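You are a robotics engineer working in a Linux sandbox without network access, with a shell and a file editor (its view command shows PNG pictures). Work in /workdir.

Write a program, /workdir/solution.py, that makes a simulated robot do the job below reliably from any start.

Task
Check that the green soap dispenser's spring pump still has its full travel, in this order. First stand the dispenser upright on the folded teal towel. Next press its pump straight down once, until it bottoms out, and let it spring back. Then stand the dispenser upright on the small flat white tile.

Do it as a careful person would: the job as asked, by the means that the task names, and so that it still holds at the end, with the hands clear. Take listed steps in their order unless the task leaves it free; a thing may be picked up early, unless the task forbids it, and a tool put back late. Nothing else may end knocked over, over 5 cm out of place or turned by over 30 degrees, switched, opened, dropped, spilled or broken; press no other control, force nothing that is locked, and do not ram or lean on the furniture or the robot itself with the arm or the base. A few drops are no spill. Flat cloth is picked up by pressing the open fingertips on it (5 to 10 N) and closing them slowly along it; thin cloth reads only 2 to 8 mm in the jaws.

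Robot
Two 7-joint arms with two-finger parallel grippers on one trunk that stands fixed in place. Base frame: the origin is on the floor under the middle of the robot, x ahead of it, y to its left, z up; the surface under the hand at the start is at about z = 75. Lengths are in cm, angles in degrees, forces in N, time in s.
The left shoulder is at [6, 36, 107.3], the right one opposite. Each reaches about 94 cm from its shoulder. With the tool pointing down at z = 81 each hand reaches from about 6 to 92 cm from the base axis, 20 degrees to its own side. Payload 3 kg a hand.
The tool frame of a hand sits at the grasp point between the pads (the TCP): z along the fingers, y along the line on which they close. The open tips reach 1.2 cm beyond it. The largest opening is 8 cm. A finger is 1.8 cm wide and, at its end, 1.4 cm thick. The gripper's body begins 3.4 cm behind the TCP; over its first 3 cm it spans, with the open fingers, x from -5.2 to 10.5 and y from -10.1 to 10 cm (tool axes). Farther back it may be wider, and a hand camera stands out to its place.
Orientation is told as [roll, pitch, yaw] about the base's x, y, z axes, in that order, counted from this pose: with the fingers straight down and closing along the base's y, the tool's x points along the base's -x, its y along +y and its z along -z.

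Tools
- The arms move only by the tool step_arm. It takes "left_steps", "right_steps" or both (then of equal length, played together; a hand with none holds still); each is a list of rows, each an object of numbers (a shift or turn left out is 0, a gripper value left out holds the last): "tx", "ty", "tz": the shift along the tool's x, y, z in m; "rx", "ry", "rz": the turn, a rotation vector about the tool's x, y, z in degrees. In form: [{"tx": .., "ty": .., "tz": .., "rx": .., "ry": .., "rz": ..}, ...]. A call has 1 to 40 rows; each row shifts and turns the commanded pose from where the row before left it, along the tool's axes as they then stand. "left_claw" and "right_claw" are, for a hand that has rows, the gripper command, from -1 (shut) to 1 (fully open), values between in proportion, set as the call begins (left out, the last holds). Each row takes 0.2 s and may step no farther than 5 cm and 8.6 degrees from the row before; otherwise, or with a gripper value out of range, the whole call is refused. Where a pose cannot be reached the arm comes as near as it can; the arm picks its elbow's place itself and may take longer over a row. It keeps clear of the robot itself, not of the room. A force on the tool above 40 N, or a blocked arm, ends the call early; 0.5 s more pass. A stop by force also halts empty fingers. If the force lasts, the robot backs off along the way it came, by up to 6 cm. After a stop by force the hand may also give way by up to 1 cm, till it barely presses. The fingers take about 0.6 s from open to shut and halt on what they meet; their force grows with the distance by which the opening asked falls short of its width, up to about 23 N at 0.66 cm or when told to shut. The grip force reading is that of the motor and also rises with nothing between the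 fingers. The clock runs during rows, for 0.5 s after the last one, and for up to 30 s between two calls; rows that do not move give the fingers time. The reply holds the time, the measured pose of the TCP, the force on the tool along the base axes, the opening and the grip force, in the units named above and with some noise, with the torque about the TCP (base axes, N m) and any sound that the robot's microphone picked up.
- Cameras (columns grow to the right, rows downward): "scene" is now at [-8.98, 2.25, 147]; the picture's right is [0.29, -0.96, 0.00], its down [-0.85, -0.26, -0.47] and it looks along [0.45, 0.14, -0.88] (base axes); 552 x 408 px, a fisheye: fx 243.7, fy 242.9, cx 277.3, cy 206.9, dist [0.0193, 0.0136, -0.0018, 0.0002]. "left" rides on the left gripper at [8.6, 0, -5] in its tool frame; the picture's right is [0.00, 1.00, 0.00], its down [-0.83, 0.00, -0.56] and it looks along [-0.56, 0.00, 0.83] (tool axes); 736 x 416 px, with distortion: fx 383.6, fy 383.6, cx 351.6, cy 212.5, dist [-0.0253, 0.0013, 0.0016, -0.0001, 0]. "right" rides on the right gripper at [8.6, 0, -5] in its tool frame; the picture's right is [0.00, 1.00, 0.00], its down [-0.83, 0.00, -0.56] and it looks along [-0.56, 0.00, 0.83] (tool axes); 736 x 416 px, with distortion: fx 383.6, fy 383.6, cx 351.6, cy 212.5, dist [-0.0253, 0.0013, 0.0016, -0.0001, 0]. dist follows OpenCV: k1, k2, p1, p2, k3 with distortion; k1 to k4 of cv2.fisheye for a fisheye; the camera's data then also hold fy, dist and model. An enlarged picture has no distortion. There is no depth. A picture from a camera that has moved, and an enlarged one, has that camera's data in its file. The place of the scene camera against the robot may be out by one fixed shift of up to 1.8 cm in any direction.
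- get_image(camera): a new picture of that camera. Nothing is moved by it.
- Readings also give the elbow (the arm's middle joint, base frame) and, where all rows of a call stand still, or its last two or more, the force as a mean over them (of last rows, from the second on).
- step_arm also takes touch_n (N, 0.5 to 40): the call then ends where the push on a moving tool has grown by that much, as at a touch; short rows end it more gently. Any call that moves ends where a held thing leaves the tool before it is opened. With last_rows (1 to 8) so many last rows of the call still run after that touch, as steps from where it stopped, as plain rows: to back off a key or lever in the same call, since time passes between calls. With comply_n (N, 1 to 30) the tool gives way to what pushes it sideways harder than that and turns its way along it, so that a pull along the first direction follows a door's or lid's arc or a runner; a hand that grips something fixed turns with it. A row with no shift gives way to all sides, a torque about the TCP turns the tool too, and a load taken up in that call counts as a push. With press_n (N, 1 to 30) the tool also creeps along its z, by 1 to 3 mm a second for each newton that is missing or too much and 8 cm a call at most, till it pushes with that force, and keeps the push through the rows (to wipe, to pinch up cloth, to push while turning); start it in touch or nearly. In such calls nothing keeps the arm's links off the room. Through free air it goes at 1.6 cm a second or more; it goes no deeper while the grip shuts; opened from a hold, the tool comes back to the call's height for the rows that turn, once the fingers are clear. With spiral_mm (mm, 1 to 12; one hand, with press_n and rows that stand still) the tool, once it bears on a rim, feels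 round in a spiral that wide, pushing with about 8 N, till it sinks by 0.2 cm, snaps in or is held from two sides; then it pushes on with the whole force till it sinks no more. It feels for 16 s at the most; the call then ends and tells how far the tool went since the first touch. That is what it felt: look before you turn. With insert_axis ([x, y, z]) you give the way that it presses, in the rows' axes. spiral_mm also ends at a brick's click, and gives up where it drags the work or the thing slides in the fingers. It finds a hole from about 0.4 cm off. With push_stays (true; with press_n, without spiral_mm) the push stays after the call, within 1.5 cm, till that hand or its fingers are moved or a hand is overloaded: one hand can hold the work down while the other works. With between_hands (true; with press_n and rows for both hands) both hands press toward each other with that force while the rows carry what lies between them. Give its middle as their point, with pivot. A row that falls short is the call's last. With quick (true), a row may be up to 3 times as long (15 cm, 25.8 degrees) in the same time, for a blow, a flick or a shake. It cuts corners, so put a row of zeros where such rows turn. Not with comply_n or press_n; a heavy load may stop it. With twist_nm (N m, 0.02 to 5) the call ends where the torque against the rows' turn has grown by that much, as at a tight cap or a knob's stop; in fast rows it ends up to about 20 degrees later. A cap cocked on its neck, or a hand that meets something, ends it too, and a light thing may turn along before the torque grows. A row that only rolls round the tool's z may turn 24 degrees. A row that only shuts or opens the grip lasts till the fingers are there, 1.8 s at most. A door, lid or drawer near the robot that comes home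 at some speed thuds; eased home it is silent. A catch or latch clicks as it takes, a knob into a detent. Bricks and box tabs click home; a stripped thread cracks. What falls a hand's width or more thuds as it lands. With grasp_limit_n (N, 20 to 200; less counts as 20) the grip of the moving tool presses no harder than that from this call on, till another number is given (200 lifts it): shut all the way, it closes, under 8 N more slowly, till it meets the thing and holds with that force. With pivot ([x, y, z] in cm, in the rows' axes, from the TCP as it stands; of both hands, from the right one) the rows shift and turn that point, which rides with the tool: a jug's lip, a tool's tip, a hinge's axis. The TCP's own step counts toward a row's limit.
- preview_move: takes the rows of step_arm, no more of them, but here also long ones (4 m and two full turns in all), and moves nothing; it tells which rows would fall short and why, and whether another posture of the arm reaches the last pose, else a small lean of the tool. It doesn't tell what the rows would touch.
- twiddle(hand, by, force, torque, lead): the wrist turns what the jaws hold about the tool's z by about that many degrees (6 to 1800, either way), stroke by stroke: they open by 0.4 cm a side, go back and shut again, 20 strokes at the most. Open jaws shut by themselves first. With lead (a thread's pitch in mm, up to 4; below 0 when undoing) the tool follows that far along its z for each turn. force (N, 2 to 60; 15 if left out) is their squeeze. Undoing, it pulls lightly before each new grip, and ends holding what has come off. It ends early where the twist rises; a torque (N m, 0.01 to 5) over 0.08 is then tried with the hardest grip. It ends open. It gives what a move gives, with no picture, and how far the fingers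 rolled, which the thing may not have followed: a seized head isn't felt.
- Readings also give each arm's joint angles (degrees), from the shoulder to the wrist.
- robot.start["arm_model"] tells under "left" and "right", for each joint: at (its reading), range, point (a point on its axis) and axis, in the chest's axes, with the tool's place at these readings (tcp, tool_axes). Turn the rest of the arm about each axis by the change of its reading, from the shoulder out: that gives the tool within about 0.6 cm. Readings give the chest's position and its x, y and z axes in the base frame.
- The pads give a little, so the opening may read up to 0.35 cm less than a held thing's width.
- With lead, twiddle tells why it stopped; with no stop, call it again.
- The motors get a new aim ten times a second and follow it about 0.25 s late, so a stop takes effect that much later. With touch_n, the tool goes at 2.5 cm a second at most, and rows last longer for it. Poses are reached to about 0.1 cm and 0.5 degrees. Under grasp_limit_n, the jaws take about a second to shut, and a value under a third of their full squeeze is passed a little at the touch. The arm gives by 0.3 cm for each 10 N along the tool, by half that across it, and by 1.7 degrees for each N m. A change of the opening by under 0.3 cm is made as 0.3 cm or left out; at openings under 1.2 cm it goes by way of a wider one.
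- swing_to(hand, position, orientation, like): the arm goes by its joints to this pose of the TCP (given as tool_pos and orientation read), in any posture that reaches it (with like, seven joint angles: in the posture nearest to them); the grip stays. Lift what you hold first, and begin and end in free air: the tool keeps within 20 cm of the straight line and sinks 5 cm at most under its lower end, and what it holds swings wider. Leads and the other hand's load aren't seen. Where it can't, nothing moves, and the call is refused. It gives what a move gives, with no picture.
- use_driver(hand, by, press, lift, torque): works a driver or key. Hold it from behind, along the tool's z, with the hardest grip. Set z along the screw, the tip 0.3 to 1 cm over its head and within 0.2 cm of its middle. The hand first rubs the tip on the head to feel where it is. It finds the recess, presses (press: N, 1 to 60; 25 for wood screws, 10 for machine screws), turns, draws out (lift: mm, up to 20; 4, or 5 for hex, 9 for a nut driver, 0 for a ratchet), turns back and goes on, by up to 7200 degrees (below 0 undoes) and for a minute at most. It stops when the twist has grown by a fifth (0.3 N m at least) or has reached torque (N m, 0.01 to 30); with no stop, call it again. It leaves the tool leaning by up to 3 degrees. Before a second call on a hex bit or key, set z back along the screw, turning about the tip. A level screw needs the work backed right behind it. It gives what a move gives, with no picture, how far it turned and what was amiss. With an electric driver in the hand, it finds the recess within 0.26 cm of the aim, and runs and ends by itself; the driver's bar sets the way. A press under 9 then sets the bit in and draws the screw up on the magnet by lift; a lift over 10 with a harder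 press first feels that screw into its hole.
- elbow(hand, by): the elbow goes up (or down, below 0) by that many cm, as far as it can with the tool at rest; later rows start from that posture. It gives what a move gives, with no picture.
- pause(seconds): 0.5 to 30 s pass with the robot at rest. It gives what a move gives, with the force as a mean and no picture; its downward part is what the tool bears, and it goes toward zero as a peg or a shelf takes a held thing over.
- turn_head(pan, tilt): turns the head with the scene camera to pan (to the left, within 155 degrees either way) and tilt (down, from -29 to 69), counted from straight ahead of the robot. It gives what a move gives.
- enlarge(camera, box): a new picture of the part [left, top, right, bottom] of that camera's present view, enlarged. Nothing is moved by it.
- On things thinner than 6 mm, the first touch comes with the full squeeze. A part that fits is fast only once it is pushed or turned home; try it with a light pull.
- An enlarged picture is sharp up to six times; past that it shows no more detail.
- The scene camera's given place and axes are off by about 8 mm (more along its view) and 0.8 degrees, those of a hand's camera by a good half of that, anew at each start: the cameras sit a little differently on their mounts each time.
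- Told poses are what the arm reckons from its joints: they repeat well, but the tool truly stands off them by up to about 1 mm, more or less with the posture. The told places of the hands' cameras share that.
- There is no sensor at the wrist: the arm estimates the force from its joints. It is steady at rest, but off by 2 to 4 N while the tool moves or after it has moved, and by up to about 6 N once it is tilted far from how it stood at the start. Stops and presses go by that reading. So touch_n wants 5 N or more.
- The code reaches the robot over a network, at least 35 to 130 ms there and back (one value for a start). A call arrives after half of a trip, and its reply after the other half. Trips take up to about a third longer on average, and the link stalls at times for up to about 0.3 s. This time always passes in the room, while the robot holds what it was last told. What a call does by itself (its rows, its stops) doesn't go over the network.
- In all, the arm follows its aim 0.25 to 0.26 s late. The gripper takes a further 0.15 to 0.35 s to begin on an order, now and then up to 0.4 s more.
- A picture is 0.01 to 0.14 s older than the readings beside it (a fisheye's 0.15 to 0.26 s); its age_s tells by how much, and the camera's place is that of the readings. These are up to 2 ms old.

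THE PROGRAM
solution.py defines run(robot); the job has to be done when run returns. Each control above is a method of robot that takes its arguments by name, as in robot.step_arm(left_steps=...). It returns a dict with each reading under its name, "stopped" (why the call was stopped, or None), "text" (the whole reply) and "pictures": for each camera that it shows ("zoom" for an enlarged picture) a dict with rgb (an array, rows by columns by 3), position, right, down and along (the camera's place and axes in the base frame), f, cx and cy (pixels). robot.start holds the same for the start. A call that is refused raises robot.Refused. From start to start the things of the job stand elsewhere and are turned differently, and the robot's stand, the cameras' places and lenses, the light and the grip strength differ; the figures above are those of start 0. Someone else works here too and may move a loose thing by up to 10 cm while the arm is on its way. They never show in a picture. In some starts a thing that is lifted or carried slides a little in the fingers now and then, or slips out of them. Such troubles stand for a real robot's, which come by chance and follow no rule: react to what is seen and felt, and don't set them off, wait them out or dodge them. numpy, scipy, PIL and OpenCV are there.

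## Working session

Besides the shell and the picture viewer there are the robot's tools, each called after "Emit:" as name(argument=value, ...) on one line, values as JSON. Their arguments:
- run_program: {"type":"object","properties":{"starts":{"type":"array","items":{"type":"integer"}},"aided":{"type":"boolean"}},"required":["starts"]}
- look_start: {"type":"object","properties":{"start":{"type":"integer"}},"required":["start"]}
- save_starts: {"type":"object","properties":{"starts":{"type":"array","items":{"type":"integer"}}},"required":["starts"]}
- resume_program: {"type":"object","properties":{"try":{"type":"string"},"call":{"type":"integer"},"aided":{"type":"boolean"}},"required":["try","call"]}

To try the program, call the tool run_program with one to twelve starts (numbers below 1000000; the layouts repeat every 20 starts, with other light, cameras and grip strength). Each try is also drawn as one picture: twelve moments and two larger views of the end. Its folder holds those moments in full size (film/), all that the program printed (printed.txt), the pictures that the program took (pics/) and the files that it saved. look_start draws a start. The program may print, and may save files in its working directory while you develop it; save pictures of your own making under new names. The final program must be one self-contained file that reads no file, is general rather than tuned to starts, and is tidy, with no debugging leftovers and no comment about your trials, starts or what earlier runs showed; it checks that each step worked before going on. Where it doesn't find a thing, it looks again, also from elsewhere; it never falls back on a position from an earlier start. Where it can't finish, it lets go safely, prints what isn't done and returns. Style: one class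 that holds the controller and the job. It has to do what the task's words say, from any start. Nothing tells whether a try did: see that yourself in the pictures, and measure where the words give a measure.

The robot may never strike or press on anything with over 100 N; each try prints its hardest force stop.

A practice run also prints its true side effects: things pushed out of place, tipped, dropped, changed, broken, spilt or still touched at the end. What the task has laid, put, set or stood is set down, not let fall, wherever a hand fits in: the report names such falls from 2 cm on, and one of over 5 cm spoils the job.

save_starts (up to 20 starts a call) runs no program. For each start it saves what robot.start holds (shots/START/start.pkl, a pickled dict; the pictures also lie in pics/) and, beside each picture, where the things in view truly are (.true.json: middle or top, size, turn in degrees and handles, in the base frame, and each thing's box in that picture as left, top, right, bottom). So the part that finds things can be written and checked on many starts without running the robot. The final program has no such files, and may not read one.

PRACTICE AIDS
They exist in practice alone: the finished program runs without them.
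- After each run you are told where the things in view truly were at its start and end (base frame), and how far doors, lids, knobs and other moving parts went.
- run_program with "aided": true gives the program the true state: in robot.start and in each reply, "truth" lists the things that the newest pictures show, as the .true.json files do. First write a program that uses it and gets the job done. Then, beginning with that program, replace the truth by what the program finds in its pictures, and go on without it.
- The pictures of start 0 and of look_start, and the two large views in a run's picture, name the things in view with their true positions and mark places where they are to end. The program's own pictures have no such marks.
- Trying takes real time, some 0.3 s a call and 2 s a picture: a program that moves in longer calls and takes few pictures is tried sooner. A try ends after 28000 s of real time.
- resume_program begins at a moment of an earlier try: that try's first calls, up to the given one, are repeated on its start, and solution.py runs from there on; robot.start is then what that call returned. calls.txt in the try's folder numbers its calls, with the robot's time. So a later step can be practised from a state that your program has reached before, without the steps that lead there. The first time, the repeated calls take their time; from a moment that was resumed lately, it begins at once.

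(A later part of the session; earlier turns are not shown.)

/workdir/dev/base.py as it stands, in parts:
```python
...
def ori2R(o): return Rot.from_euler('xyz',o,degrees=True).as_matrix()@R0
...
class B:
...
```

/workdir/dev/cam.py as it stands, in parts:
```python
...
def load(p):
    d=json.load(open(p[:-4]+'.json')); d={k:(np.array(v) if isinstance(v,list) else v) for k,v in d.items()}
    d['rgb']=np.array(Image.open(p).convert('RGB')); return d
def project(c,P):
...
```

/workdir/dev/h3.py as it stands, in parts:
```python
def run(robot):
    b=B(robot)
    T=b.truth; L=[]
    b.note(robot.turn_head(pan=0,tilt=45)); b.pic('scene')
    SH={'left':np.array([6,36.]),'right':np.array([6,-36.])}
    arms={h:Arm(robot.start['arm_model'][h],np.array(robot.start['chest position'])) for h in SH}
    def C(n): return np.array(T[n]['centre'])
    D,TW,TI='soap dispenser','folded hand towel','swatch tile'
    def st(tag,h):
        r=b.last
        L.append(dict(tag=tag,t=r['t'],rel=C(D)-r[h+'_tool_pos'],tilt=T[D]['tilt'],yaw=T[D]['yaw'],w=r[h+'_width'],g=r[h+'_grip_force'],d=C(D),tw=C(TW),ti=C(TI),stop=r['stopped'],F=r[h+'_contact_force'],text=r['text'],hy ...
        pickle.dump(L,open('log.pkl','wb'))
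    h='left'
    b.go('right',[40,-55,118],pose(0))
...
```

View /tmp/m.png

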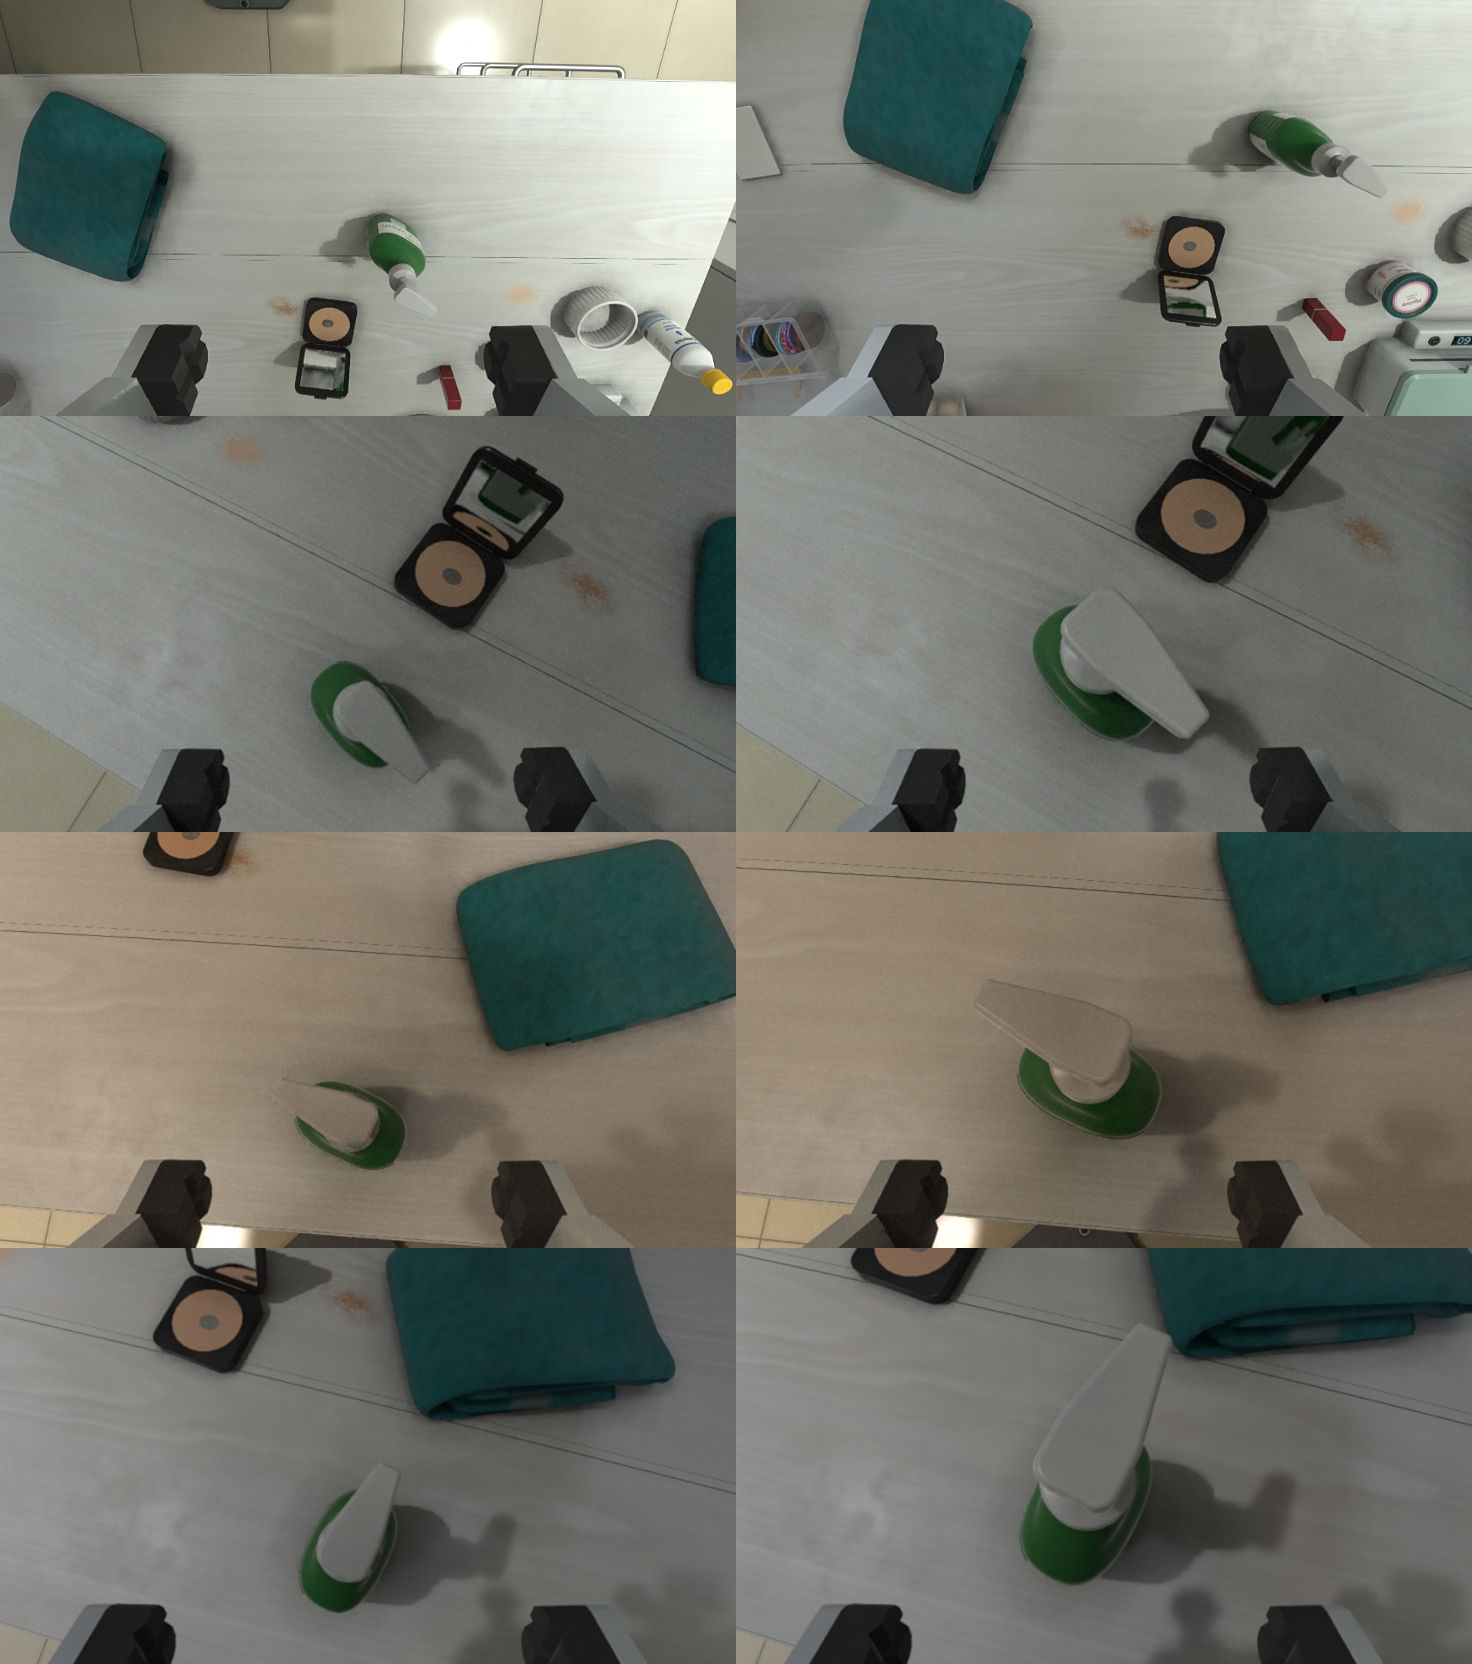

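```bash
cd /workdir; python3 - <<'E'
import pickle,numpy as np,sys
sys.path.insert(0,'dev')
from base import *; from cam import *
from PIL import Image,ImageDraw
ims=[]
for s,k in ((100,4),(103,6),(109,6)):
    L=pickle.load(open(f'runs/010_start{s}/data.pkl','rb')); e=L[k]; c=e['pic']; R=ori2R(e['o'])
    im=np.clip((c['rgb']/255.)**0.6*300,0,255).astype(np.uint8)
    for x0,sg in ((95,-1),(480,1)):
        I=Image.fromarray(im[310:416,x0:x0+150]).resize((750,530),Image.BICUBIC); d=ImageDraw.Draw(I)
        for P in ([.9,4*sg,1.2],[-.9,4*sg,1.2],[.9,4*sg,-.6],[.9,5.4*sg,1.2]):
            u,v=project(c,np.array(e['p'])+R@P); u=(u-x0+.5)*5; v=(v-310+.5)*5; d.ellipse([u-4,v-4,u+4,v+4],outline=(255,0,0))
        ims.append(I)
    print(e['w'])
M=Image.new('RGB',(1500,530*3))
for k,i in enumerate(ims): M.paste(i,(750*(k%2),530*(k//2)))
M.save('/tmp/m.png')
E
```

```text
7.99
8.0
8.0
```

View /tmp/m.png

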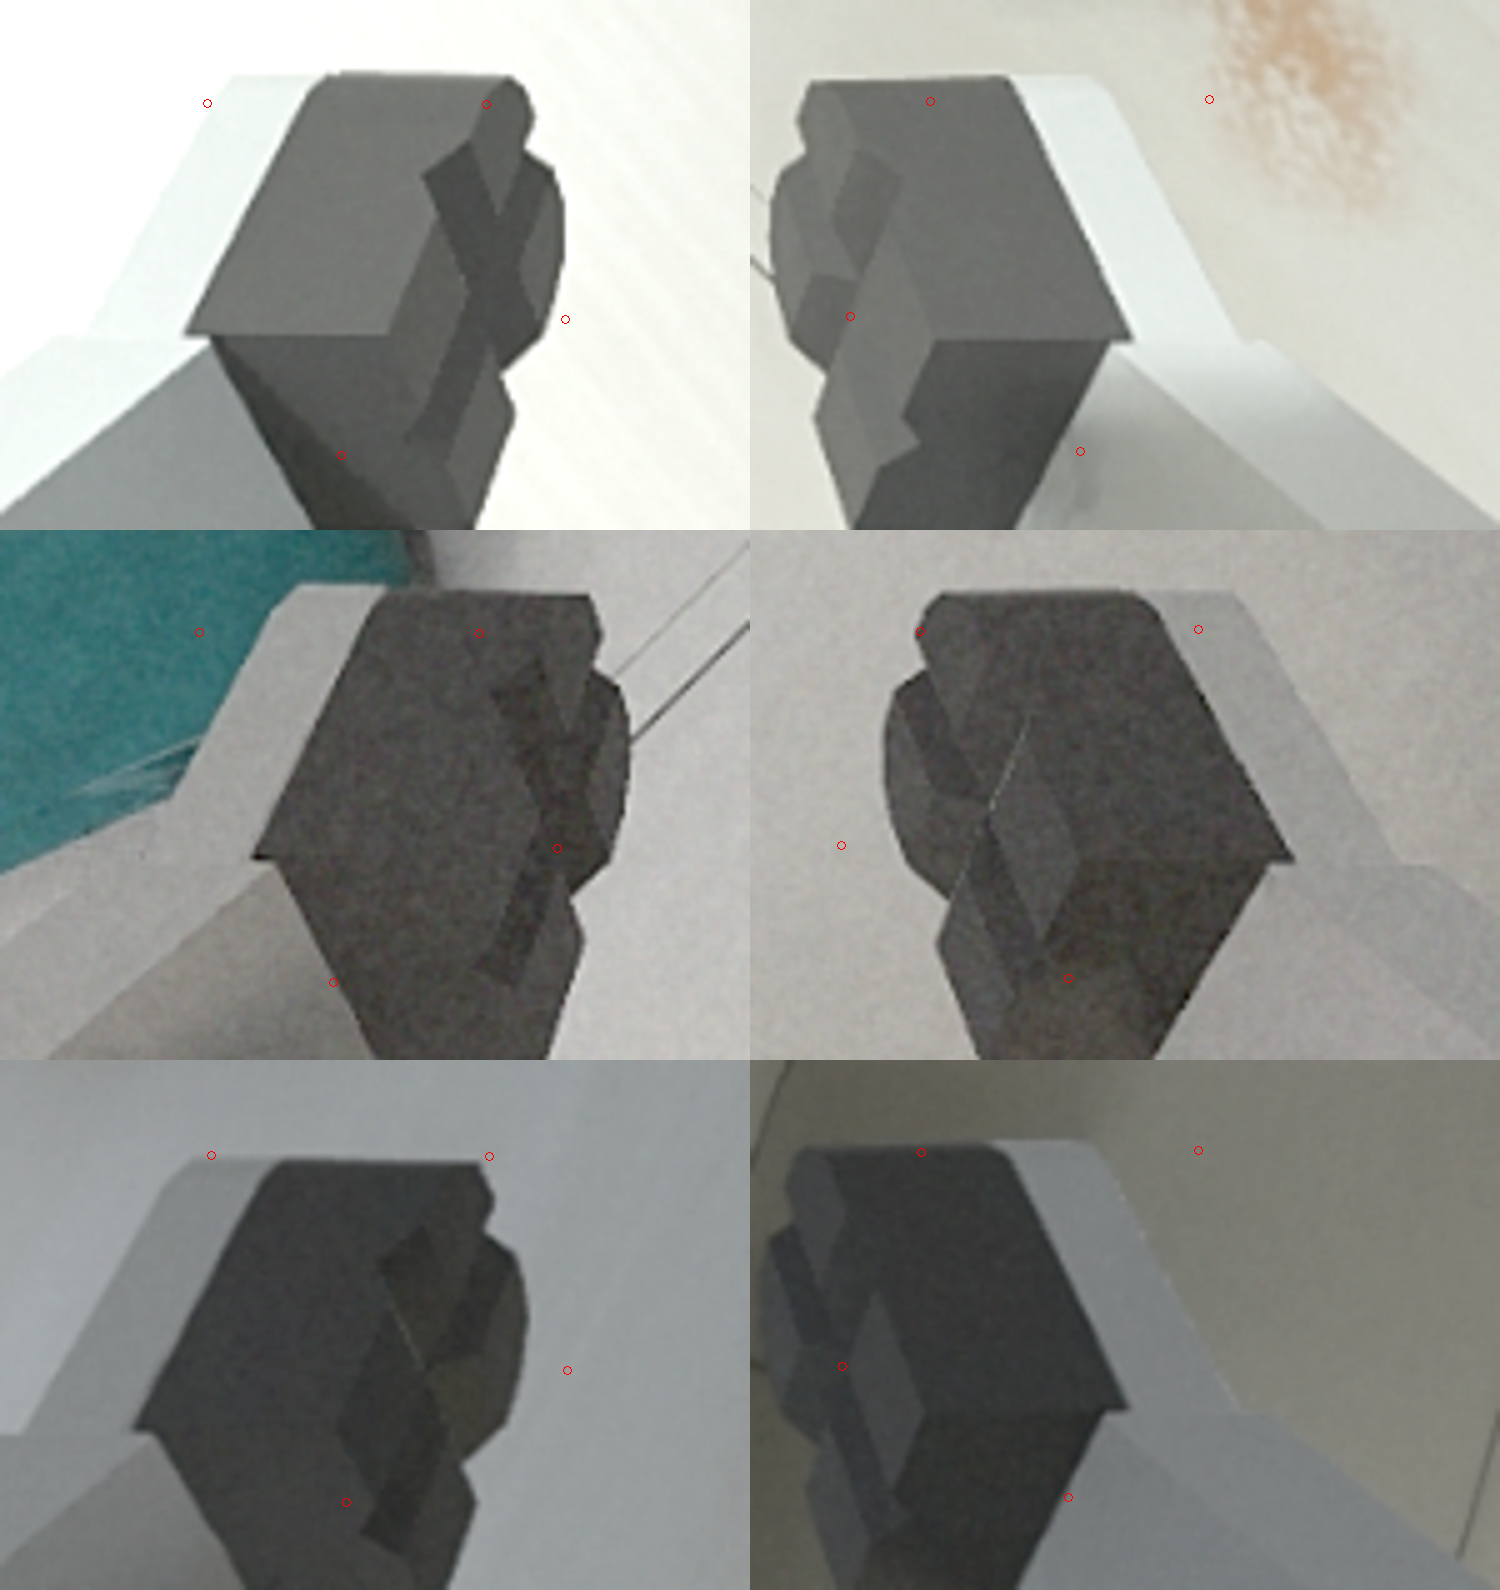

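```bash
cd /workdir; cat > dev/see.py <<'E'
from types import SimpleNamespace

import cv2
import numpy as np
from scipy import ndimage, optimize
from scipy.spatial.transform import Rotation

TABLE = 75.0
TOWEL = (23.8, 17.6, 5.5)
TILE = (9.0, 6.0, 0.6)
UP = np.array([0.0, 0.0, 1.0])
FINGERS_DOWN = np.diag([-1.0, 1.0, -1.0])


def turn(vector):
    return Rotation.from_rotvec(vector, degrees=True).as_matrix()


def wrap(angle, period=360):
    return (angle + period / 2) % period - period / 2


def bearing(vector):
    return np.degrees(np.arctan2(vector[1], vector[0]))


def ring(z, a, b, power=2.0):
    angle = np.linspace(0, 2 * np.pi, 32, endpoint=False)
    c, s = np.cos(angle), np.sin(angle)
    radius = (np.abs(c) ** power + np.abs(s) ** power) ** (-1 / power)
    return np.column_stack([a * c * radius, b * s * radius, np.full(32, z)])


def slabs(sections, least, most):
    return [(np.vstack([ring(*low), ring(*high)]), least, most) for low, high in zip(sections, sections[1:])]


def bottle_model(n=2.6, a=3.9, b=2.5, s1=(8.2, 3.55, 2.25), s2=(9.0, 3.0, 1.85), back=-1.1, w=1.1, mid=0.9, tip=3.75, tw=0.5, col=1.5, nb=2.6):
    head = [(x, side * y, z) for x, y in ((back, w - 0.3), (back + 0.3, w), (mid, w), (tip, tw)) for side in (-1, 1) for z in (15.25 + 0.1 * max(x, 0), 16.45)]
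    return (slabs([(0, a - .2, b - .2, nb), (1.2, a, b, nb)], 1, 1)
            + slabs([(1.2, a, b, nb), (7.0, a, b, n)], 0, 1)
            + slabs([(7.0, a, b, n), (*s1, (n + 2) / 2), s2, (10, 2.0, 1.55), (11, 1.25, 1.22), (11.8, 1.22, 1.22)], 1, 1)
            + slabs([(11.8, col, col), (13.25, col, col)], 0, 0)
            + slabs([(13.3, 0.4, 0.4), (15.2, 0.4, 0.4)], 0, 0)
            + [(np.array(head), 0, 0)])


BOTTLE_MODEL = bottle_model()
TOWEL_MODEL = slabs([(0, 11, 8.8, 10), (2.7, 11.9, 8.8, 10), (5.5, 11, 8.8, 10)], 1, 1)


def project(view, points):
    local = (points - view.position) @ view.axes.T
    return view.centre + view.f * local[..., :2] / np.maximum(local[..., 2:], 0.5)


def on_plane(view, pixel, z):
    ray = np.append((pixel - view.centre) / view.f, 1) @ view.axes
    return view.position + ray * (z - view.position[2]) / min(ray[2], -0.1)


def make_view(picture, tcp, tool, width, mount):
    rgb = picture['rgb'].astype(np.float32)
    f, centre = picture['f'], np.array([picture['cx'], picture['cy']])
    if picture.get('dist') is not None:
        lens = np.array([[f, 0, centre[0]], [0, picture.get('fy', f), centre[1]], [0, 0, 1]])
        ideal = np.array([[f, 0, centre[0]], [0, f, centre[1]], [0, 0, 1]])
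        maps = cv2.initUndistortRectifyMap(lens, np.array(picture['dist']), None, ideal, rgb.shape[1::-1], cv2.CV_32FC1)
        rgb = cv2.remap(rgb, *maps, cv2.INTER_LINEAR, borderMode=cv2.BORDER_REPLICATE)
    sample = rgb[::4, ::4].reshape(-1, 3)
    white = np.median(sample[sample.min(1) >= np.percentile(sample.min(1), 75)], axis=0)
    view = SimpleNamespace(rgb=rgb / white, f=f, centre=centre, position=picture['position'] + tool @ mount[:3],
                           axes=np.array([picture[k] for k in ('right', 'down', 'along')]) @ turn(tool @ mount[3:]).T)
    clear = np.ones(rgb.shape[:2], np.uint8)
    for side in (-1, 1):
        finger = np.array([(x, side * (width / 2 + y), z) for x in (-1, 1) for y, z in ((-0.1, 1.3), (1.5, 1.3), (2.9, -1.5), (-0.1, -3))])
        cv2.fillConvexPoly(clear, cv2.convexHull(project(view, tcp + finger @ tool.T).astype(np.int32)), 0)
    view.clear = clear.astype(np.float32)
    r, g, b = cv2.split(cv2.GaussianBlur(view.rgb, (0, 0), 0.8))
    view.green = np.clip(((g - np.maximum(r, b)) / (g + 0.08) - 0.13) / 0.12, 0, 1)
    view.teal = np.clip(((np.minimum(g, b) - r) / (g + 0.08) - 0.15) / 0.15, 0, 1) * (1 - view.green)
    return view


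def pad_edges(views, tcp, tool, width):
    """Rows of the pads' tips and columns of their inner faces."""
    bright = cv2.GaussianBlur(np.max([v.rgb.max(2) for v in views], axis=0), (0, 0), 0.8)
    edges = []
    for side in (-1, 1):
        column, row = project(views[-1], tcp + tool @ (0.9, side * (width / 2 + 0.2), 0)).astype(int)
        patch = bright[row - 20:row + 20, column - 30:column + 30]
        dark = ndimage.binary_opening(bright < 1.6 * np.percentile(patch, 15), iterations=3)
        labels, _ = ndimage.label(dark)
        pad = labels == np.bincount(labels[row - 20:row + 20, column - 30:column + 30].ravel(), minlength=2)[1:].argmax() + 1
        rows, columns = np.nonzero(pad)
        top, inner = rows.min(), side * (side * columns).min()
        across = bright[top - 6:top + 7, inner + side * 25 - 10:inner + side * 25 + 10].mean(1)
        along = bright[top + 30:top + 38, inner - 6:inner + 7].mean(0)
        for profile, middle in ((across, top), (along, inner)):
            slope = np.diff(profile) ** 4
            edges.append(middle + slope @ np.arange(-5.5, 6) / slope.sum())
    return np.array(edges)


PAD = [0.87, 1.2, -0.6, 1.0, 0.0]


def mount_error(views, tcp, tool, width):
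    edges = pad_edges(views, tcp, tool, width)
    marks = np.array([(x, side * (width / 2 + y), z) for side in (-1, 1) for x, y, z in ((PAD[0], 0.45, PAD[1]), (PAD[2], PAD[4], PAD[3]))])
    view = views[-1]

    def misfit(mount):
        moved = SimpleNamespace(f=view.f, centre=view.centre, position=view.position + tool @ mount[:3], axes=view.axes @ turn(tool @ mount[3:]).T)
        pixels = project(moved, tcp + marks @ tool.T)
        return np.concatenate([(pixels[range(4), [1, 0, 1, 0]] - edges) / 0.6, mount / 0.3])
    result = optimize.least_squares(misfit, np.zeros(6))
    return result.x, result.cost


def window(view, colour, middle, radius):
    """A square part of a view round a point, at a fixed size."""
    half = view.f * radius / max((middle - view.position) @ view.axes[2], radius)
    corner, scale = project(view, middle) - half, 64 / half
    affine = np.column_stack([np.eye(2) * scale, -corner * scale])
    seen, clear = (cv2.warpAffine(cv2.GaussianBlur(image, (0, 0), 0.4 / scale), affine, (128, 128)) for image in (colour, view.clear))
    return SimpleNamespace(f=view.f * scale, centre=(view.centre - corner) * scale, position=view.position, axes=view.axes, seen=seen, clear=clear)


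def render(part, model, foot, axes):
    canvas = np.zeros((384, 384, 3), np.uint8)
    level = (part.position - foot) @ axes[:, 2]
    for points, least, most in sorted(model, key=lambda piece: -abs(piece[0][:, 2].mean() - level)):
        outline = cv2.convexHull(((project(part, foot + points @ axes.T) * 3 + 1) * 8).astype(np.int32))
        cv2.fillConvexPoly(canvas, outline, (255 * least, 255 * most, 0), shift=3)
    small = cv2.resize(canvas, (128, 128), interpolation=cv2.INTER_AREA).astype(np.float32) / 255
    return small[..., 0], small[..., 1]


def mismatch(part, model, foot, axes, blur):
    least, most = render(part, model, foot, axes)
    return cv2.GaussianBlur((part.seen - np.clip(part.seen, least, most)) * part.clear, (0, 0), blur).ravel()


def refine(parts, model, foot, axes, slack, blurs=(4, 4, 2, 2, 1, 1, 1)):
    """Gauss-Newton fit of a pose; slack is the expected error in x, y, z (cm) and about x, y, z (degrees)."""
    slack = np.array(slack, float)
    free = np.flatnonzero(slack)
    middle = foot + 6 * axes[:, 2]
    step = np.array([0.1, 0.1, 0.15, 1.0, 1.0, 1.5])

    def pose(change):
        turned = turn(change[3:]) @ axes
        return (foot + change[:3] if not slack[2] else middle + change[:3] - 6 * turned[:, 2]), turned

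    def errors(change, blur):
        return np.concatenate([mismatch(part, model, *pose(change), blur) for part in parts] + [1.5 * change[free] / slack[free]])
    change = np.zeros(6)
    for blur in blurs:
        now = errors(change, blur)
        slopes = np.column_stack([(errors(change + np.eye(6)[k] * step * blur, blur) - errors(change - np.eye(6)[k] * step * blur, blur)) / (2 * step[k] * blur) for k in free])
        change[free] -= np.linalg.lstsq(slopes, now, rcond=None)[0]
    foot, axes = pose(change)
    area = sum((part.seen * part.clear).sum() for part in parts)
    return SimpleNamespace(foot=foot, axes=axes, yaw=bearing(axes[:, 0]), misfit=np.square(errors(change, 1)).sum() / max(area, 1))


def edge_image(view):
    return np.log(cv2.GaussianBlur(view.rgb.mean(2), (0, 0), 0.7) + 0.05)


def from_above(view, image, middle, half, z, pitch):
    """The image laid on the plane at height z, rows along x and columns along y."""
    ticks = np.arange(-half, half + pitch / 2, pitch)
    grid = np.stack(np.broadcast_arrays(middle[0] + ticks[:, None], middle[1] + ticks, z), axis=-1)
    return cv2.remap(image, project(view, grid).astype(np.float32), None, cv2.INTER_LINEAR)


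def find_tile(view, middle, half):
    top, pitch = TABLE + TILE[2], 0.2
    light = from_above(view, edge_image(view), middle, half, top, pitch)
    usable = ndimage.minimum_filter(view.clear * (view.green + view.teal < 0.3), 5, mode='constant')
    known = ndimage.minimum_filter(from_above(view, usable, middle, half, top, pitch), 5) > 0.9
    size = len(light)
    a, b = round(TILE[0] / 2 / pitch), round(TILE[1] / 2 / pitch)
    best = (-np.inf, None)
    for yaw in range(0, 180, 4):
        spin = cv2.getRotationMatrix2D(((size - 1) / 2,) * 2, -yaw, 1)
        turned, valid = (cv2.warpAffine(image.astype(np.float32), spin, (size, size)) for image in (light, known))
        sides = []
        for axis, reach, box in ((0, a, (2 * b - 3, 1)), (1, b, (1, 2 * a - 3))):
            rise = cv2.blur(np.clip(np.roll(turned, -1, axis) - np.roll(turned, 1, axis), -0.12, 0.12) * valid / 0.12, box)
            sides += [np.roll(rise, reach, axis), np.roll(-rise, -reach, axis)]
        score = (np.mean(sides, axis=0) + np.min(sides, axis=0)) / 2
        spot = np.unravel_index(score.argmax(), score.shape)
        if score[spot] > best[0]:
            best = (score[spot], np.append(middle[:2] + turn(yaw * UP)[:2, :2] @ (np.array(spot) * pitch - half), yaw))
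    if best[0] < 0.1:
        return None
    image = edge_image(view)
    shares = np.linspace(-0.85, 0.85, 30)
    normals = np.repeat([(1, 0, 0), (-1, 0, 0), (0, 1, 0), (0, -1, 0)], 30, axis=0)
    rim = (normals + np.cross(UP, normals) * np.tile(shares, 4)[:, None]) * TILE / 2

    def contrast(guess):
        axes = turn(guess[2] * 10 * UP)
        points, out = np.append(guess[:2], top) + rim @ axes.T, normals @ axes.T
        points[:, 2] -= SIDE * TILE[2] * (np.sum((view.position - points) * out, axis=1) > 0)
        inside, outside = (ndimage.map_coordinates(image, project(view, points + out * gap).T[::-1], order=1) for gap in (-0.12, 0.12))
        return -np.tanh((inside - outside) / 0.3).mean()
    guess = best[1] * (1, 1, 0.1)
    guess = optimize.minimize(contrast, guess, method='Nelder-Mead', options={'initial_simplex': guess + np.eye(4, 3) * 0.15, 'xatol': 0.005}).x
    return SimpleNamespace(foot=np.append(guess[:2], TABLE), yaw=guess[2] * 10, score=best[0])
SIDE=1
E
cat > dev/ev1.py <<'E'
import sys,pickle,time,glob; sys.path.insert(0,'dev')
import see; from see import *
from base import ori2R
np.set_printoptions(precision=2,suppress=True,linewidth=200)
def V(e,m=np.zeros(6)): return make_view(e['pic'],np.array(e['p']),ori2R(e['o']),e['w'],m)
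def cal(L):
    M={}
    for h in ('left','right'):
        es=[e for e in L if e['hand']==h and e['tag'][0]=='s']; e=es[-1]
        M[h]=mount_error([V(x) for x in es],np.array(e['p']),ori2R(e['o']),e['w'])
    return M
if __name__=='__main__':
  A=[];B=[];T=[]
  for f in sorted(glob.glob('runs/010_*/data.pkl')):
    L=pickle.load(open(f,'rb')); M=cal(L); tr=L[-1]['truth']
    A+=[M[h][0] for h in M]
    o=f[9:17]+' cal %.1f %.1f'%(M['left'][1],M['right'][1])
    d=tr['soap dispenser']; ft=np.array([*d['centre'][:2],75.]); ax=turn((d['yaw']+180)*UP)
    for k in (4,5):
        e=L[k]; v=V(e,M['left'][0]); t0=time.time()
        p=window(v,v.green,ft+6*UP,6.5); r=refine([p],BOTTLE_MODEL,ft+[.4,-.3,0],turn(5*UP)@ax,[3,3,1,0,0,30])
        R=ori2R(e['o']); u=R[:,2]*[1,1,0]; u/=np.linalg.norm(u); F=np.array([u,np.cross(UP,u),UP])
        x=np.r_[F@(r.foot-ft),wrap(r.yaw-d['yaw']-180),r.misfit]; o+=' | '+str(x); B.append(x)
    e=L[6]; v=V(e,M['right'][0]); t=tr['swatch tile']; t1=time.time()
    r=find_tile(v,np.array(t['centre'])+[3,-4,0],20)
    R=ori2R(e['o']); u=R[:,2]*[1,1,0]; u/=np.linalg.norm(u); F=np.array([u,np.cross(UP,u)])
    x=np.r_[F@(r.foot-t['centre']),wrap(r.yaw-t['yaw'],180),r.score]; T.append(x)
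    print(o,'tile',x,'%.2f %.2f'%(t1-t0,time.time()-t1))
  print('mount',np.mean(A,0),np.std(A,0)); B=np.array(B)
  for X in (B[::2],B[1::2],T): print(np.mean(X,0),np.std(X,0))
E
python3 dev/ev1.py
```

```text
start100 cal 4.6 1.4 | [ 0.07  0.04 -0.71 -1.52  0.2 ] | [ 0.11  0.1  -1.32  1.77  0.09] tile [ 0.35  0.1  -0.44  1.  ] 0.07 0.06
start101 cal 3.5 4.0 | [ 0.03 -0.16 -0.32  1.6   0.13] | [ 0.13 -0.19 -0.36  1.36  0.05] tile [ 0.25 -0.04  0.08  1.  ] 0.06 0.06
start102 cal 1.3 3.8 | [-0.05 -0.01 -0.57  0.41  0.25] | [ 0.   -0.11 -1.3  -1.96  0.63] tile [ 0.17 -0.16 -0.22  1.  ] 0.06 0.06
start103 cal 5.3 2.2 | [ 0.03 -0.07 -0.49  1.33  0.17] | [ 0.04 -0.1  -0.1   0.97  0.65] tile [ 0.35 -0.    0.02  0.99] 0.06 0.06
start104 cal 4.1 1.8 | [ 0.4   0.07 -0.58  0.42  0.17] | [ 0.4   0.05 -0.46  0.39  0.07] tile [ 0.35  0.02 -0.42  1.  ] 0.07 0.06
start105 cal 2.0 0.9 | [ 0.1   0.04 -0.77 -1.85  0.21] | [ 0.16  0.02 -0.61 -1.25  0.11] tile [ 0.17  0.03 -0.33  0.97] 0.08 0.06
start106 cal 7.2 0.1 | [ 0.14 -0.01 -0.46 -0.2   0.13] | [ 0.13  0.05 -0.16  0.28  0.29] tile [ 0.19 -0.05  0.08  1.  ] 0.11 0.09
start107 cal 2.1 4.8 | [ 0.03  0.09 -0.36 -0.83  0.17] | [ 0.1   0.12 -0.55 -1.05  0.13] tile [ 0.26 -0.25 -0.56  1.  ] 0.07 0.07
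start108 cal 2.0 2.8 | [ 0.29  0.1  -0.54 -0.28  0.16] | [ 0.23  0.05 -0.35 -0.62  0.09] tile [ 0.58 -0.08  0.07  1.  ] 0.06 0.06
start109 cal 10.2 5.0 | [ 0.21  0.06 -0.29 -1.2   0.2 ] | [ 0.22  0.03 -0.73 -4.25  0.15] tile [0.34 0.04 0.51 1.  ] 0.06 0.06
mount [ 0.22 -0.03 -0.   -0.07  0.02  0.07] [0.39 0.23 0.54 0.18 0.07 0.14]
[ 0.13  0.02 -0.51 -0.21  0.18] [0.13 0.08 0.15 1.1  0.04]
[ 0.15  0.   -0.59 -0.44  0.23] [0.11 0.09 0.4  1.71 0.22]
[ 0.3  -0.04 -0.12  1.  ] [0.12 0.1  0.31 0.01]
```

```bash
cd /workdir; cat > dev/viz.py <<'E'
import sys; sys.path.insert(0,'dev')
from ev1 import *
from PIL import Image
def overlay(v,model,foot,axes,rad=6.5,colour=None,size=300):
    mid=foot+6*axes[:,2]
    p=window(v,v.green if colour is None else colour,mid,rad); lo,hi=render(p,model,foot,axes)
    rgb=np.dstack([window(v,np.ascontiguousarray(v.rgb[...,k]),mid,rad).seen for k in range(3)])
    a=cv2.resize(np.clip(rgb**0.7*200,0,255).astype(np.uint8),(size,size),interpolation=cv2.INTER_CUBIC)
    b=cv2.resize((np.dstack([(lo+hi)/2,p.seen,1-p.clear])*255).astype(np.uint8),(size,size))
    return np.hstack([a,b])
def sheet(ims,cols,out='/tmp/m.png'):
    ims=ims+[ims[0]*0]*(-len(ims)%cols)
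    Image.fromarray(np.vstack([np.hstack(ims[i:i+cols]) for i in range(0,len(ims),cols)])).save(out)
if __name__=='__main__':
  ims=[]
  for s in (100,102,103,109):
    L=pickle.load(open(f'runs/010_start{s}/data.pkl','rb')); M=cal(L); d=L[-1]['truth']['soap dispenser']; ft=np.array([*d['centre'][:2],75.]); ax=turn((d['yaw']+180)*UP)
    for k in (4,5):
        v=V(L[k],M['left'][0]); r=refine([window(v,v.green,ft+6*UP,6.5)],BOTTLE_MODEL,ft,ax,[3,3,0,0,0,30])
        ims.append(overlay(v,BOTTLE_MODEL,r.foot,r.axes))
  sheet(ims,2)
E
python3 dev/viz.py
```

```text
(no output)
```

View /tmp/m.png

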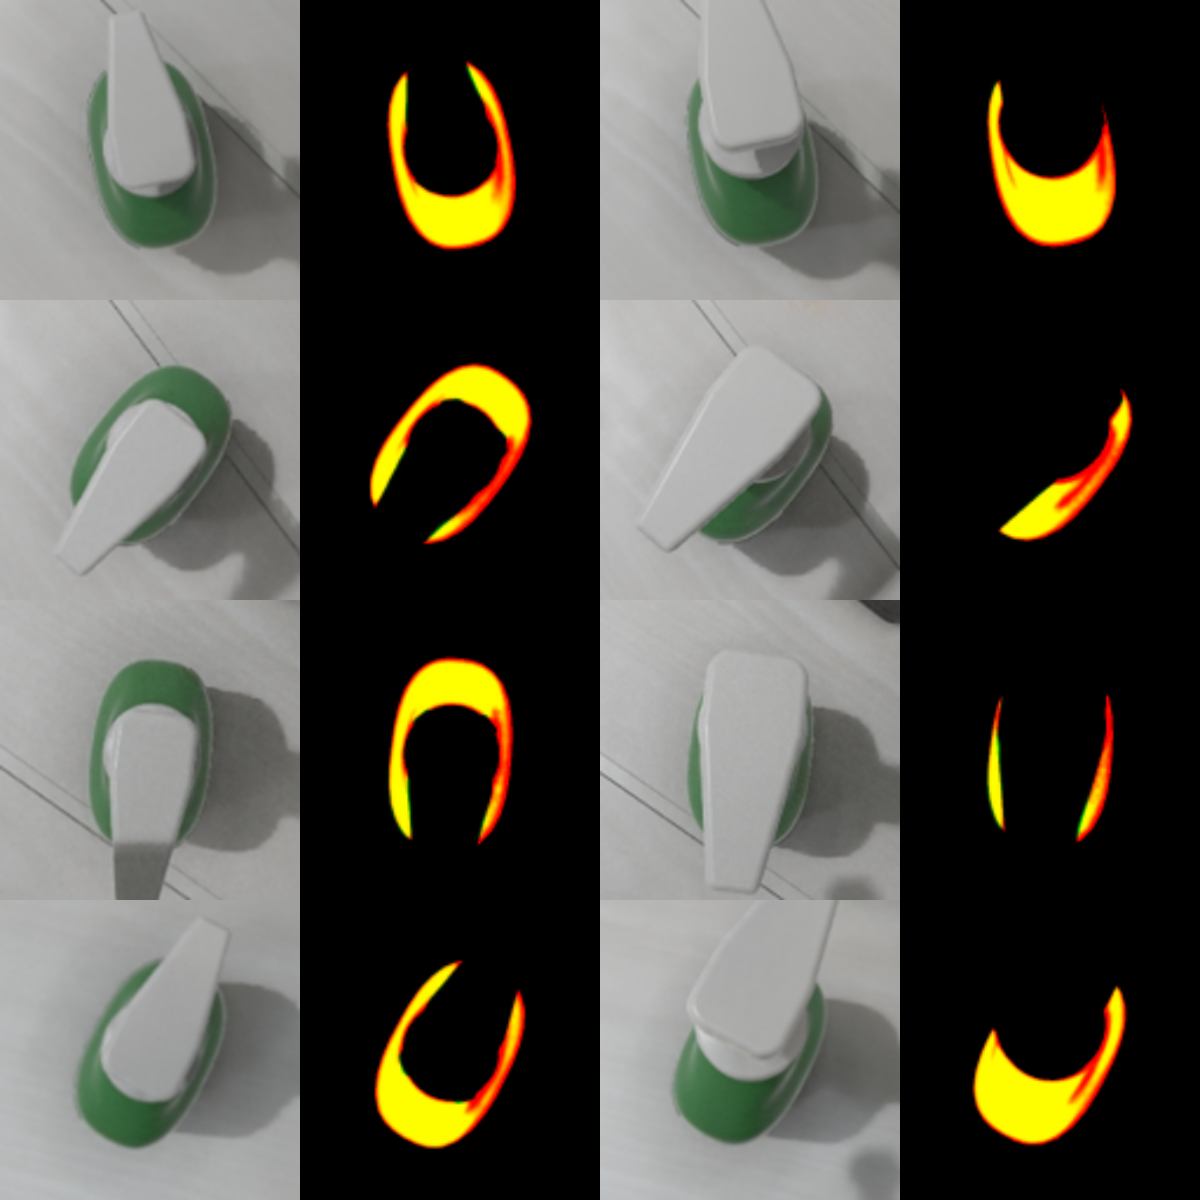

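```bash
cd /workdir; cat > /tmp/a.py <<'E'
import sys; sys.path.insert(0,'dev')
from ev1 import *
for f in sorted(glob.glob('runs/010_*/data.pkl')):
    L=pickle.load(open(f,'rb')); M=cal(L); tr=L[-1]['truth']
    for h,k in (('left',0),('right',1)):
        e=L[k]; v=V(e,M[h][0]); c=np.array(tr['folded hand towel']['centre'])+[0,0,3]
        R=ori2R(e['o']); ax=np.array([e['pic'][q] for q in ('right','down','along')])@R
        pts=c+np.random.uniform(-6,6,(3000,3))*[1,1,0]; px=project(v,pts).astype(int); ok=(px>=0).all(1)&(px<[736,330]).all(1); px=px[ok]
        s=cv2.GaussianBlur(v.rgb,(0,0),.8)[px[:,1],px[:,0]]
        g=cv2.GaussianBlur(v.rgb,(0,0),.8)[v.green>.99]
        print(f[14:17],h[0],e['pic']['f'],np.round(R.T@(e['pic']['position']-e['p']),1),'cam',ax@M[h][0][:3],'towel',np.median(s,0) if len(s) else '',np.percentile((s[:,1]-s[:,2])/(s[:,1]+.08),[5,95]) if len(s) else '','bottle',np.median(g,0) if len(g)>300 else '')
E
python3 /tmp/a.py
```

```text
100 l 383.6 [ 8.6  0.1 -5. ] cam [ 0.08 -0.12 -0.87] towel [0.16 0.39 0.42] [-0.07 -0.05] bottle [0.17 0.32 0.19]
100 r 383.6 [ 8.6  0.  -5. ] cam [-0.18 -0.13  0.44] towel [0.21 0.5  0.53] [-0.06 -0.03] bottle 
101 l 383.6 [ 8.6 -0.1 -5. ] cam [-0.41 -0.23 -0.59] towel [0.14 0.38 0.41] [-0.09 -0.05] bottle [0.15 0.3  0.16]
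101 r 383.6 [ 8.6 -0.  -5. ] cam [ 0.04  0.02 -0.62] towel [0.2  0.49 0.52] [-0.09 -0.03] bottle 
102 l 383.6 [ 8.7  0.  -5. ] cam [-0.4  -0.22 -0.12] towel [0.15 0.38 0.4 ] [-0.06 -0.03] bottle [0.16 0.3  0.17]
102 r 383.6 [ 8.6  0.  -5.1] cam [-0.02 -0.71  0.31] towel [0.23 0.5  0.53] [-0.05 -0.03] bottle 
103 l 383.6 [ 8.7 -0.  -5. ] cam [-0.05 -0.43  0.86] towel [0.15 0.35 0.37] [-0.06 -0.03] bottle [0.18 0.36 0.2 ]
103 r 383.6 [ 8.6  0.  -5. ] cam [-0.31  0.04 -0.53] towel [0.23 0.48 0.52] [-0.08 -0.02] bottle 
104 l 383.6 [ 8.6  0.  -5. ] cam [-0.03 -0.27 -0.8 ] towel [0.16 0.38 0.41] [-0.09 -0.05] bottle [0.23 0.44 0.23]
104 r 383.6 [ 8.6  0.  -5. ] cam [-0.26  0.12 -0.39] towel [0.2  0.5  0.54] [-0.09 -0.04] bottle [0.18 0.32 0.19]
105 l 383.6 [ 8.7  0.  -5. ] cam [-0.26  0.44 -0.15] towel [0.17 0.41 0.44] [-0.07 -0.05] bottle [0.17 0.32 0.18]
105 r 383.6 [ 8.6  0.  -5. ] cam [ 0.25 -0.02  0.31] towel [0.23 0.51 0.53] [-0.07 -0.03] bottle 
106 l 383.6 [ 8.6 -0.  -5. ] cam [-0.13 -1.03 -0.4 ] towel [0.16 0.4  0.44] [-0.1  -0.06] bottle [0.2  0.42 0.22]
106 r 383.6 [ 8.6 -0.1 -5. ] cam [-0.07  0.03  0.06] towel [0.19 0.49 0.53] [-0.08 -0.04] bottle [0.22 0.42 0.23]
107 l 383.6 [ 8.7  0.1 -4.9] cam [ 0.04 -0.13  0.57] towel [0.17 0.42 0.46] [-0.08 -0.04] bottle [0.18 0.35 0.19]
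107 r 383.6 [ 8.6  0.  -5.1] cam [ 0.3   0.14 -0.59] towel [0.19 0.49 0.52] [-0.07 -0.03] bottle 
108 l 383.6 [ 8.6  0.1 -5. ] cam [-0.09 -0.07 -0.58] towel [0.18 0.47 0.51] [-0.07 -0.04] bottle [0.21 0.45 0.23]
108 r 383.6 [ 8.6  0.  -5.1] cam [ 0.39 -0.53 -0.05] towel [0.19 0.49 0.52] [-0.06 -0.05] bottle [0.2  0.37 0.23]
109 l 383.6 [ 8.6  0.1 -5. ] cam [ 0.09 -0.2   1.31] towel [0.13 0.34 0.36] [-0.06 -0.04] bottle [0.2  0.42 0.22]
109 r 383.6 [ 8.6  0.  -5.1] cam [ 0.34 -0.24 -0.69] towel [0.2  0.48 0.52] [-0.07 -0.05] bottle 
```

```bash
cd /workdir; sed -i 's|(g + 0.08) - 0.13) / 0.12|(g + 0.08) - 0.035) / 0.06|; s|mount / 0.3\])|mount / (0.5, 0.5, 0.5, 0.3, 0.3, 0.3)])|' dev/see.py; cat > /tmp/a.py <<'E'
import sys; sys.path.insert(0,'dev')
from ev1 import *
see.PAD[0]=0.72
W=[]
for f in sorted(glob.glob('runs/010_*/data.pkl')):
    L=pickle.load(open(f,'rb')); M=cal(L); d=L[-1]['truth']['soap dispenser']; ft=np.array([*d['centre'][:2],75.]); ax=turn((d['yaw']+180)*UP)
    for k in (0,2,4,5):
        v=V(L[k],M['left'][0]); p=window(v,v.green,ft+6*UP,7 if k>3 else 8)
        if p.clear.mean()<.8: continue
        W.append([p,ft,ax,k,ft,ax])
names=['n','a','b','s1a','s1b','s2a','s2b','back','w','mid','tip','tw','col','nb']
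x=np.array([2.6,3.9,2.5,3.55,2.25,3.0,1.85,-1.1,1.1,.9,3.75,.5,1.5,2.6])
def model(x): return bottle_model(x[0],x[1],x[2],(8.2,x[3],x[4]),(9,x[5],x[6]),*x[7:])
for it in range(4):
    m=model(x)
    for w in W:
        r=refine([w[0]],m,w[4],w[5],[3,3,0,0,0,30],(2,1,1)); w[4],w[5]=r.foot,r.axes
    f=lambda x,m=None: (lambda m: np.concatenate([mismatch(w[0],m,w[4],w[5],1.5) for w in W]))(model(x))
    st=np.where(np.isin(names,['n','nb']),.2,.06)
    e=f(x); J=np.column_stack([(f(x+np.eye(len(x))[k]*st)-f(x-np.eye(len(x))[k]*st))/2/st[k] for k in range(len(x))])
    x=x-np.linalg.solve(J.T@J+np.diag(.5/st**2),J.T@e); print((e**2).sum(),dict(zip(names,x.round(2).tolist())))
E
python3 /tmp/a.py
```

```text
416.45224 {'n': 2.64, 'a': 3.91, 'b': 2.51, 's1a': 3.6, 's1b': 2.26, 's2a': 2.95, 's2b': 1.89, 'back': -1.07, 'w': 1.06, 'mid': 0.78, 'tip': 3.76, 'tw': 0.49, 'col': 1.52, 'nb': 2.71}
221.47366 {'n': 2.63, 'a': 3.92, 'b': 2.52, 's1a': 3.6, 's1b': 2.26, 's2a': 2.94, 's2b': 1.92, 'back': -1.06, 'w': 1.06, 'mid': 0.72, 'tip': 3.77, 'tw': 0.48, 'col': 1.52, 'nb': 2.77}
210.51593 {'n': 2.63, 'a': 3.92, 'b': 2.52, 's1a': 3.59, 's1b': 2.26, 's2a': 2.92, 's2b': 1.92, 'back': -1.05, 'w': 1.07, 'mid': 0.66, 'tip': 3.79, 'tw': 0.48, 'col': 1.53, 'nb': 2.79}
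205.86658 {'n': 2.62, 'a': 3.93, 'b': 2.52, 's1a': 3.58, 's1b': 2.26, 's2a': 2.91, 's2b': 1.93, 'back': -1.05, 'w': 1.07, 'mid': 0.64, 'tip': 3.82, 'tw': 0.48, 'col': 1.53, 'nb': 2.82}
```

```bash
cd /workdir; sed -i 's|^def bottle_model.*|def bottle_model(n=2.6, a=3.92, b=2.52, s1=(8.2, 3.58, 2.26), s2=(9.0, 2.92, 1.92), back=-1.05, w=1.07, mid=0.65, tip=3.8, tw=0.48, col=1.53, nb=2.8):|; s|^PAD = .*|PAD = [0.72, 1.2, -0.6, 1.0, 0.0]|' dev/see.py; python3 dev/ev1.py; sed -i 's/^SIDE=1/SIDE=0/' dev/see.py;  python3 dev/ev1.py | tail -1; sed -i 's/^SIDE=0/SIDE=1/' dev/see.py
```

```text
start100 cal 1.8 0.5 | [ 0.03  0.04 -0.16 -1.04  0.06] | [ 0.04  0.03 -0.09 -0.46  0.03] tile [ 0.24  0.09 -0.46  1.  ] 0.07 0.07
start101 cal 1.4 2.7 | [-0.1  -0.19  0.07  1.62  0.03] | [-0.02 -0.22  0.17  0.97  0.04] tile [ 0.16 -0.04  0.09  0.98] 0.07 0.06
start102 cal 0.4 1.4 | [-0.19  0.01 -0.12  0.12  0.06] | [-0.13 -0.02 -0.01 -0.33  0.13] tile [ 0.04 -0.16 -0.27  1.  ] 0.07 0.06
start103 cal 1.8 0.8 | [-0.13 -0.08 -0.09  0.77  0.04] | [-0.05 -0.09  0.02  0.78  0.24] tile [ 0.26 -0.01  0.04  0.93] 0.06 0.06
start104 cal 1.4 1.1 | [0.33 0.13 0.02 1.03 0.03] | [0.27 0.08 0.16 0.97 0.02] tile [ 0.26  0.01 -0.42  1.  ] 0.06 0.06
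start105 cal 1.2 0.4 | [ 0.   -0.03 -0.17 -1.23  0.07] | [-0.   -0.04  0.01 -1.36  0.03] tile [ 0.06  0.04 -0.37  0.97] 0.06 0.06
start106 cal 2.4 0.1 | [-0.01 -0.03  0.03 -0.59  0.06] | [ 0.    0.02  0.1  -0.52  0.22] tile [ 0.08 -0.05  0.09  0.99] 0.07 0.06
start107 cal 0.8 3.3 | [-0.07  0.06  0.   -0.83  0.08] | [-0.06  0.04  0.14 -1.15  0.06] tile [ 0.17 -0.24 -0.55  0.99] 0.06 0.06
start108 cal 0.8 1.1 | [ 0.18  0.14  0.07 -0.7   0.07] | [ 0.06  0.1   0.29 -0.9   0.04] tile [ 0.46 -0.07  0.06  1.  ] 0.07 0.06
start109 cal 3.8 2.6 | [ 0.14  0.04  0.13 -1.1   0.07] | [ 0.17  0.02  0.06 -2.01  0.04] tile [0.24 0.05 0.53 1.  ] 0.06 0.06
mount [ 0.14 -0.04 -0.06 -0.07  0.    0.07] [0.39 0.24 0.55 0.18 0.03 0.14]
[ 0.02  0.01 -0.02 -0.19  0.06] [0.15 0.09 0.1  0.96 0.02]
[ 0.03 -0.01  0.09 -0.4   0.08] [0.11 0.09 0.1  0.97 0.08]
[ 0.2  -0.04 -0.13  0.99] [0.12 0.09 0.32 0.02]
[ 0.14 -0.03 -0.14  0.99] [0.11 0.1  0.3  0.02]
```

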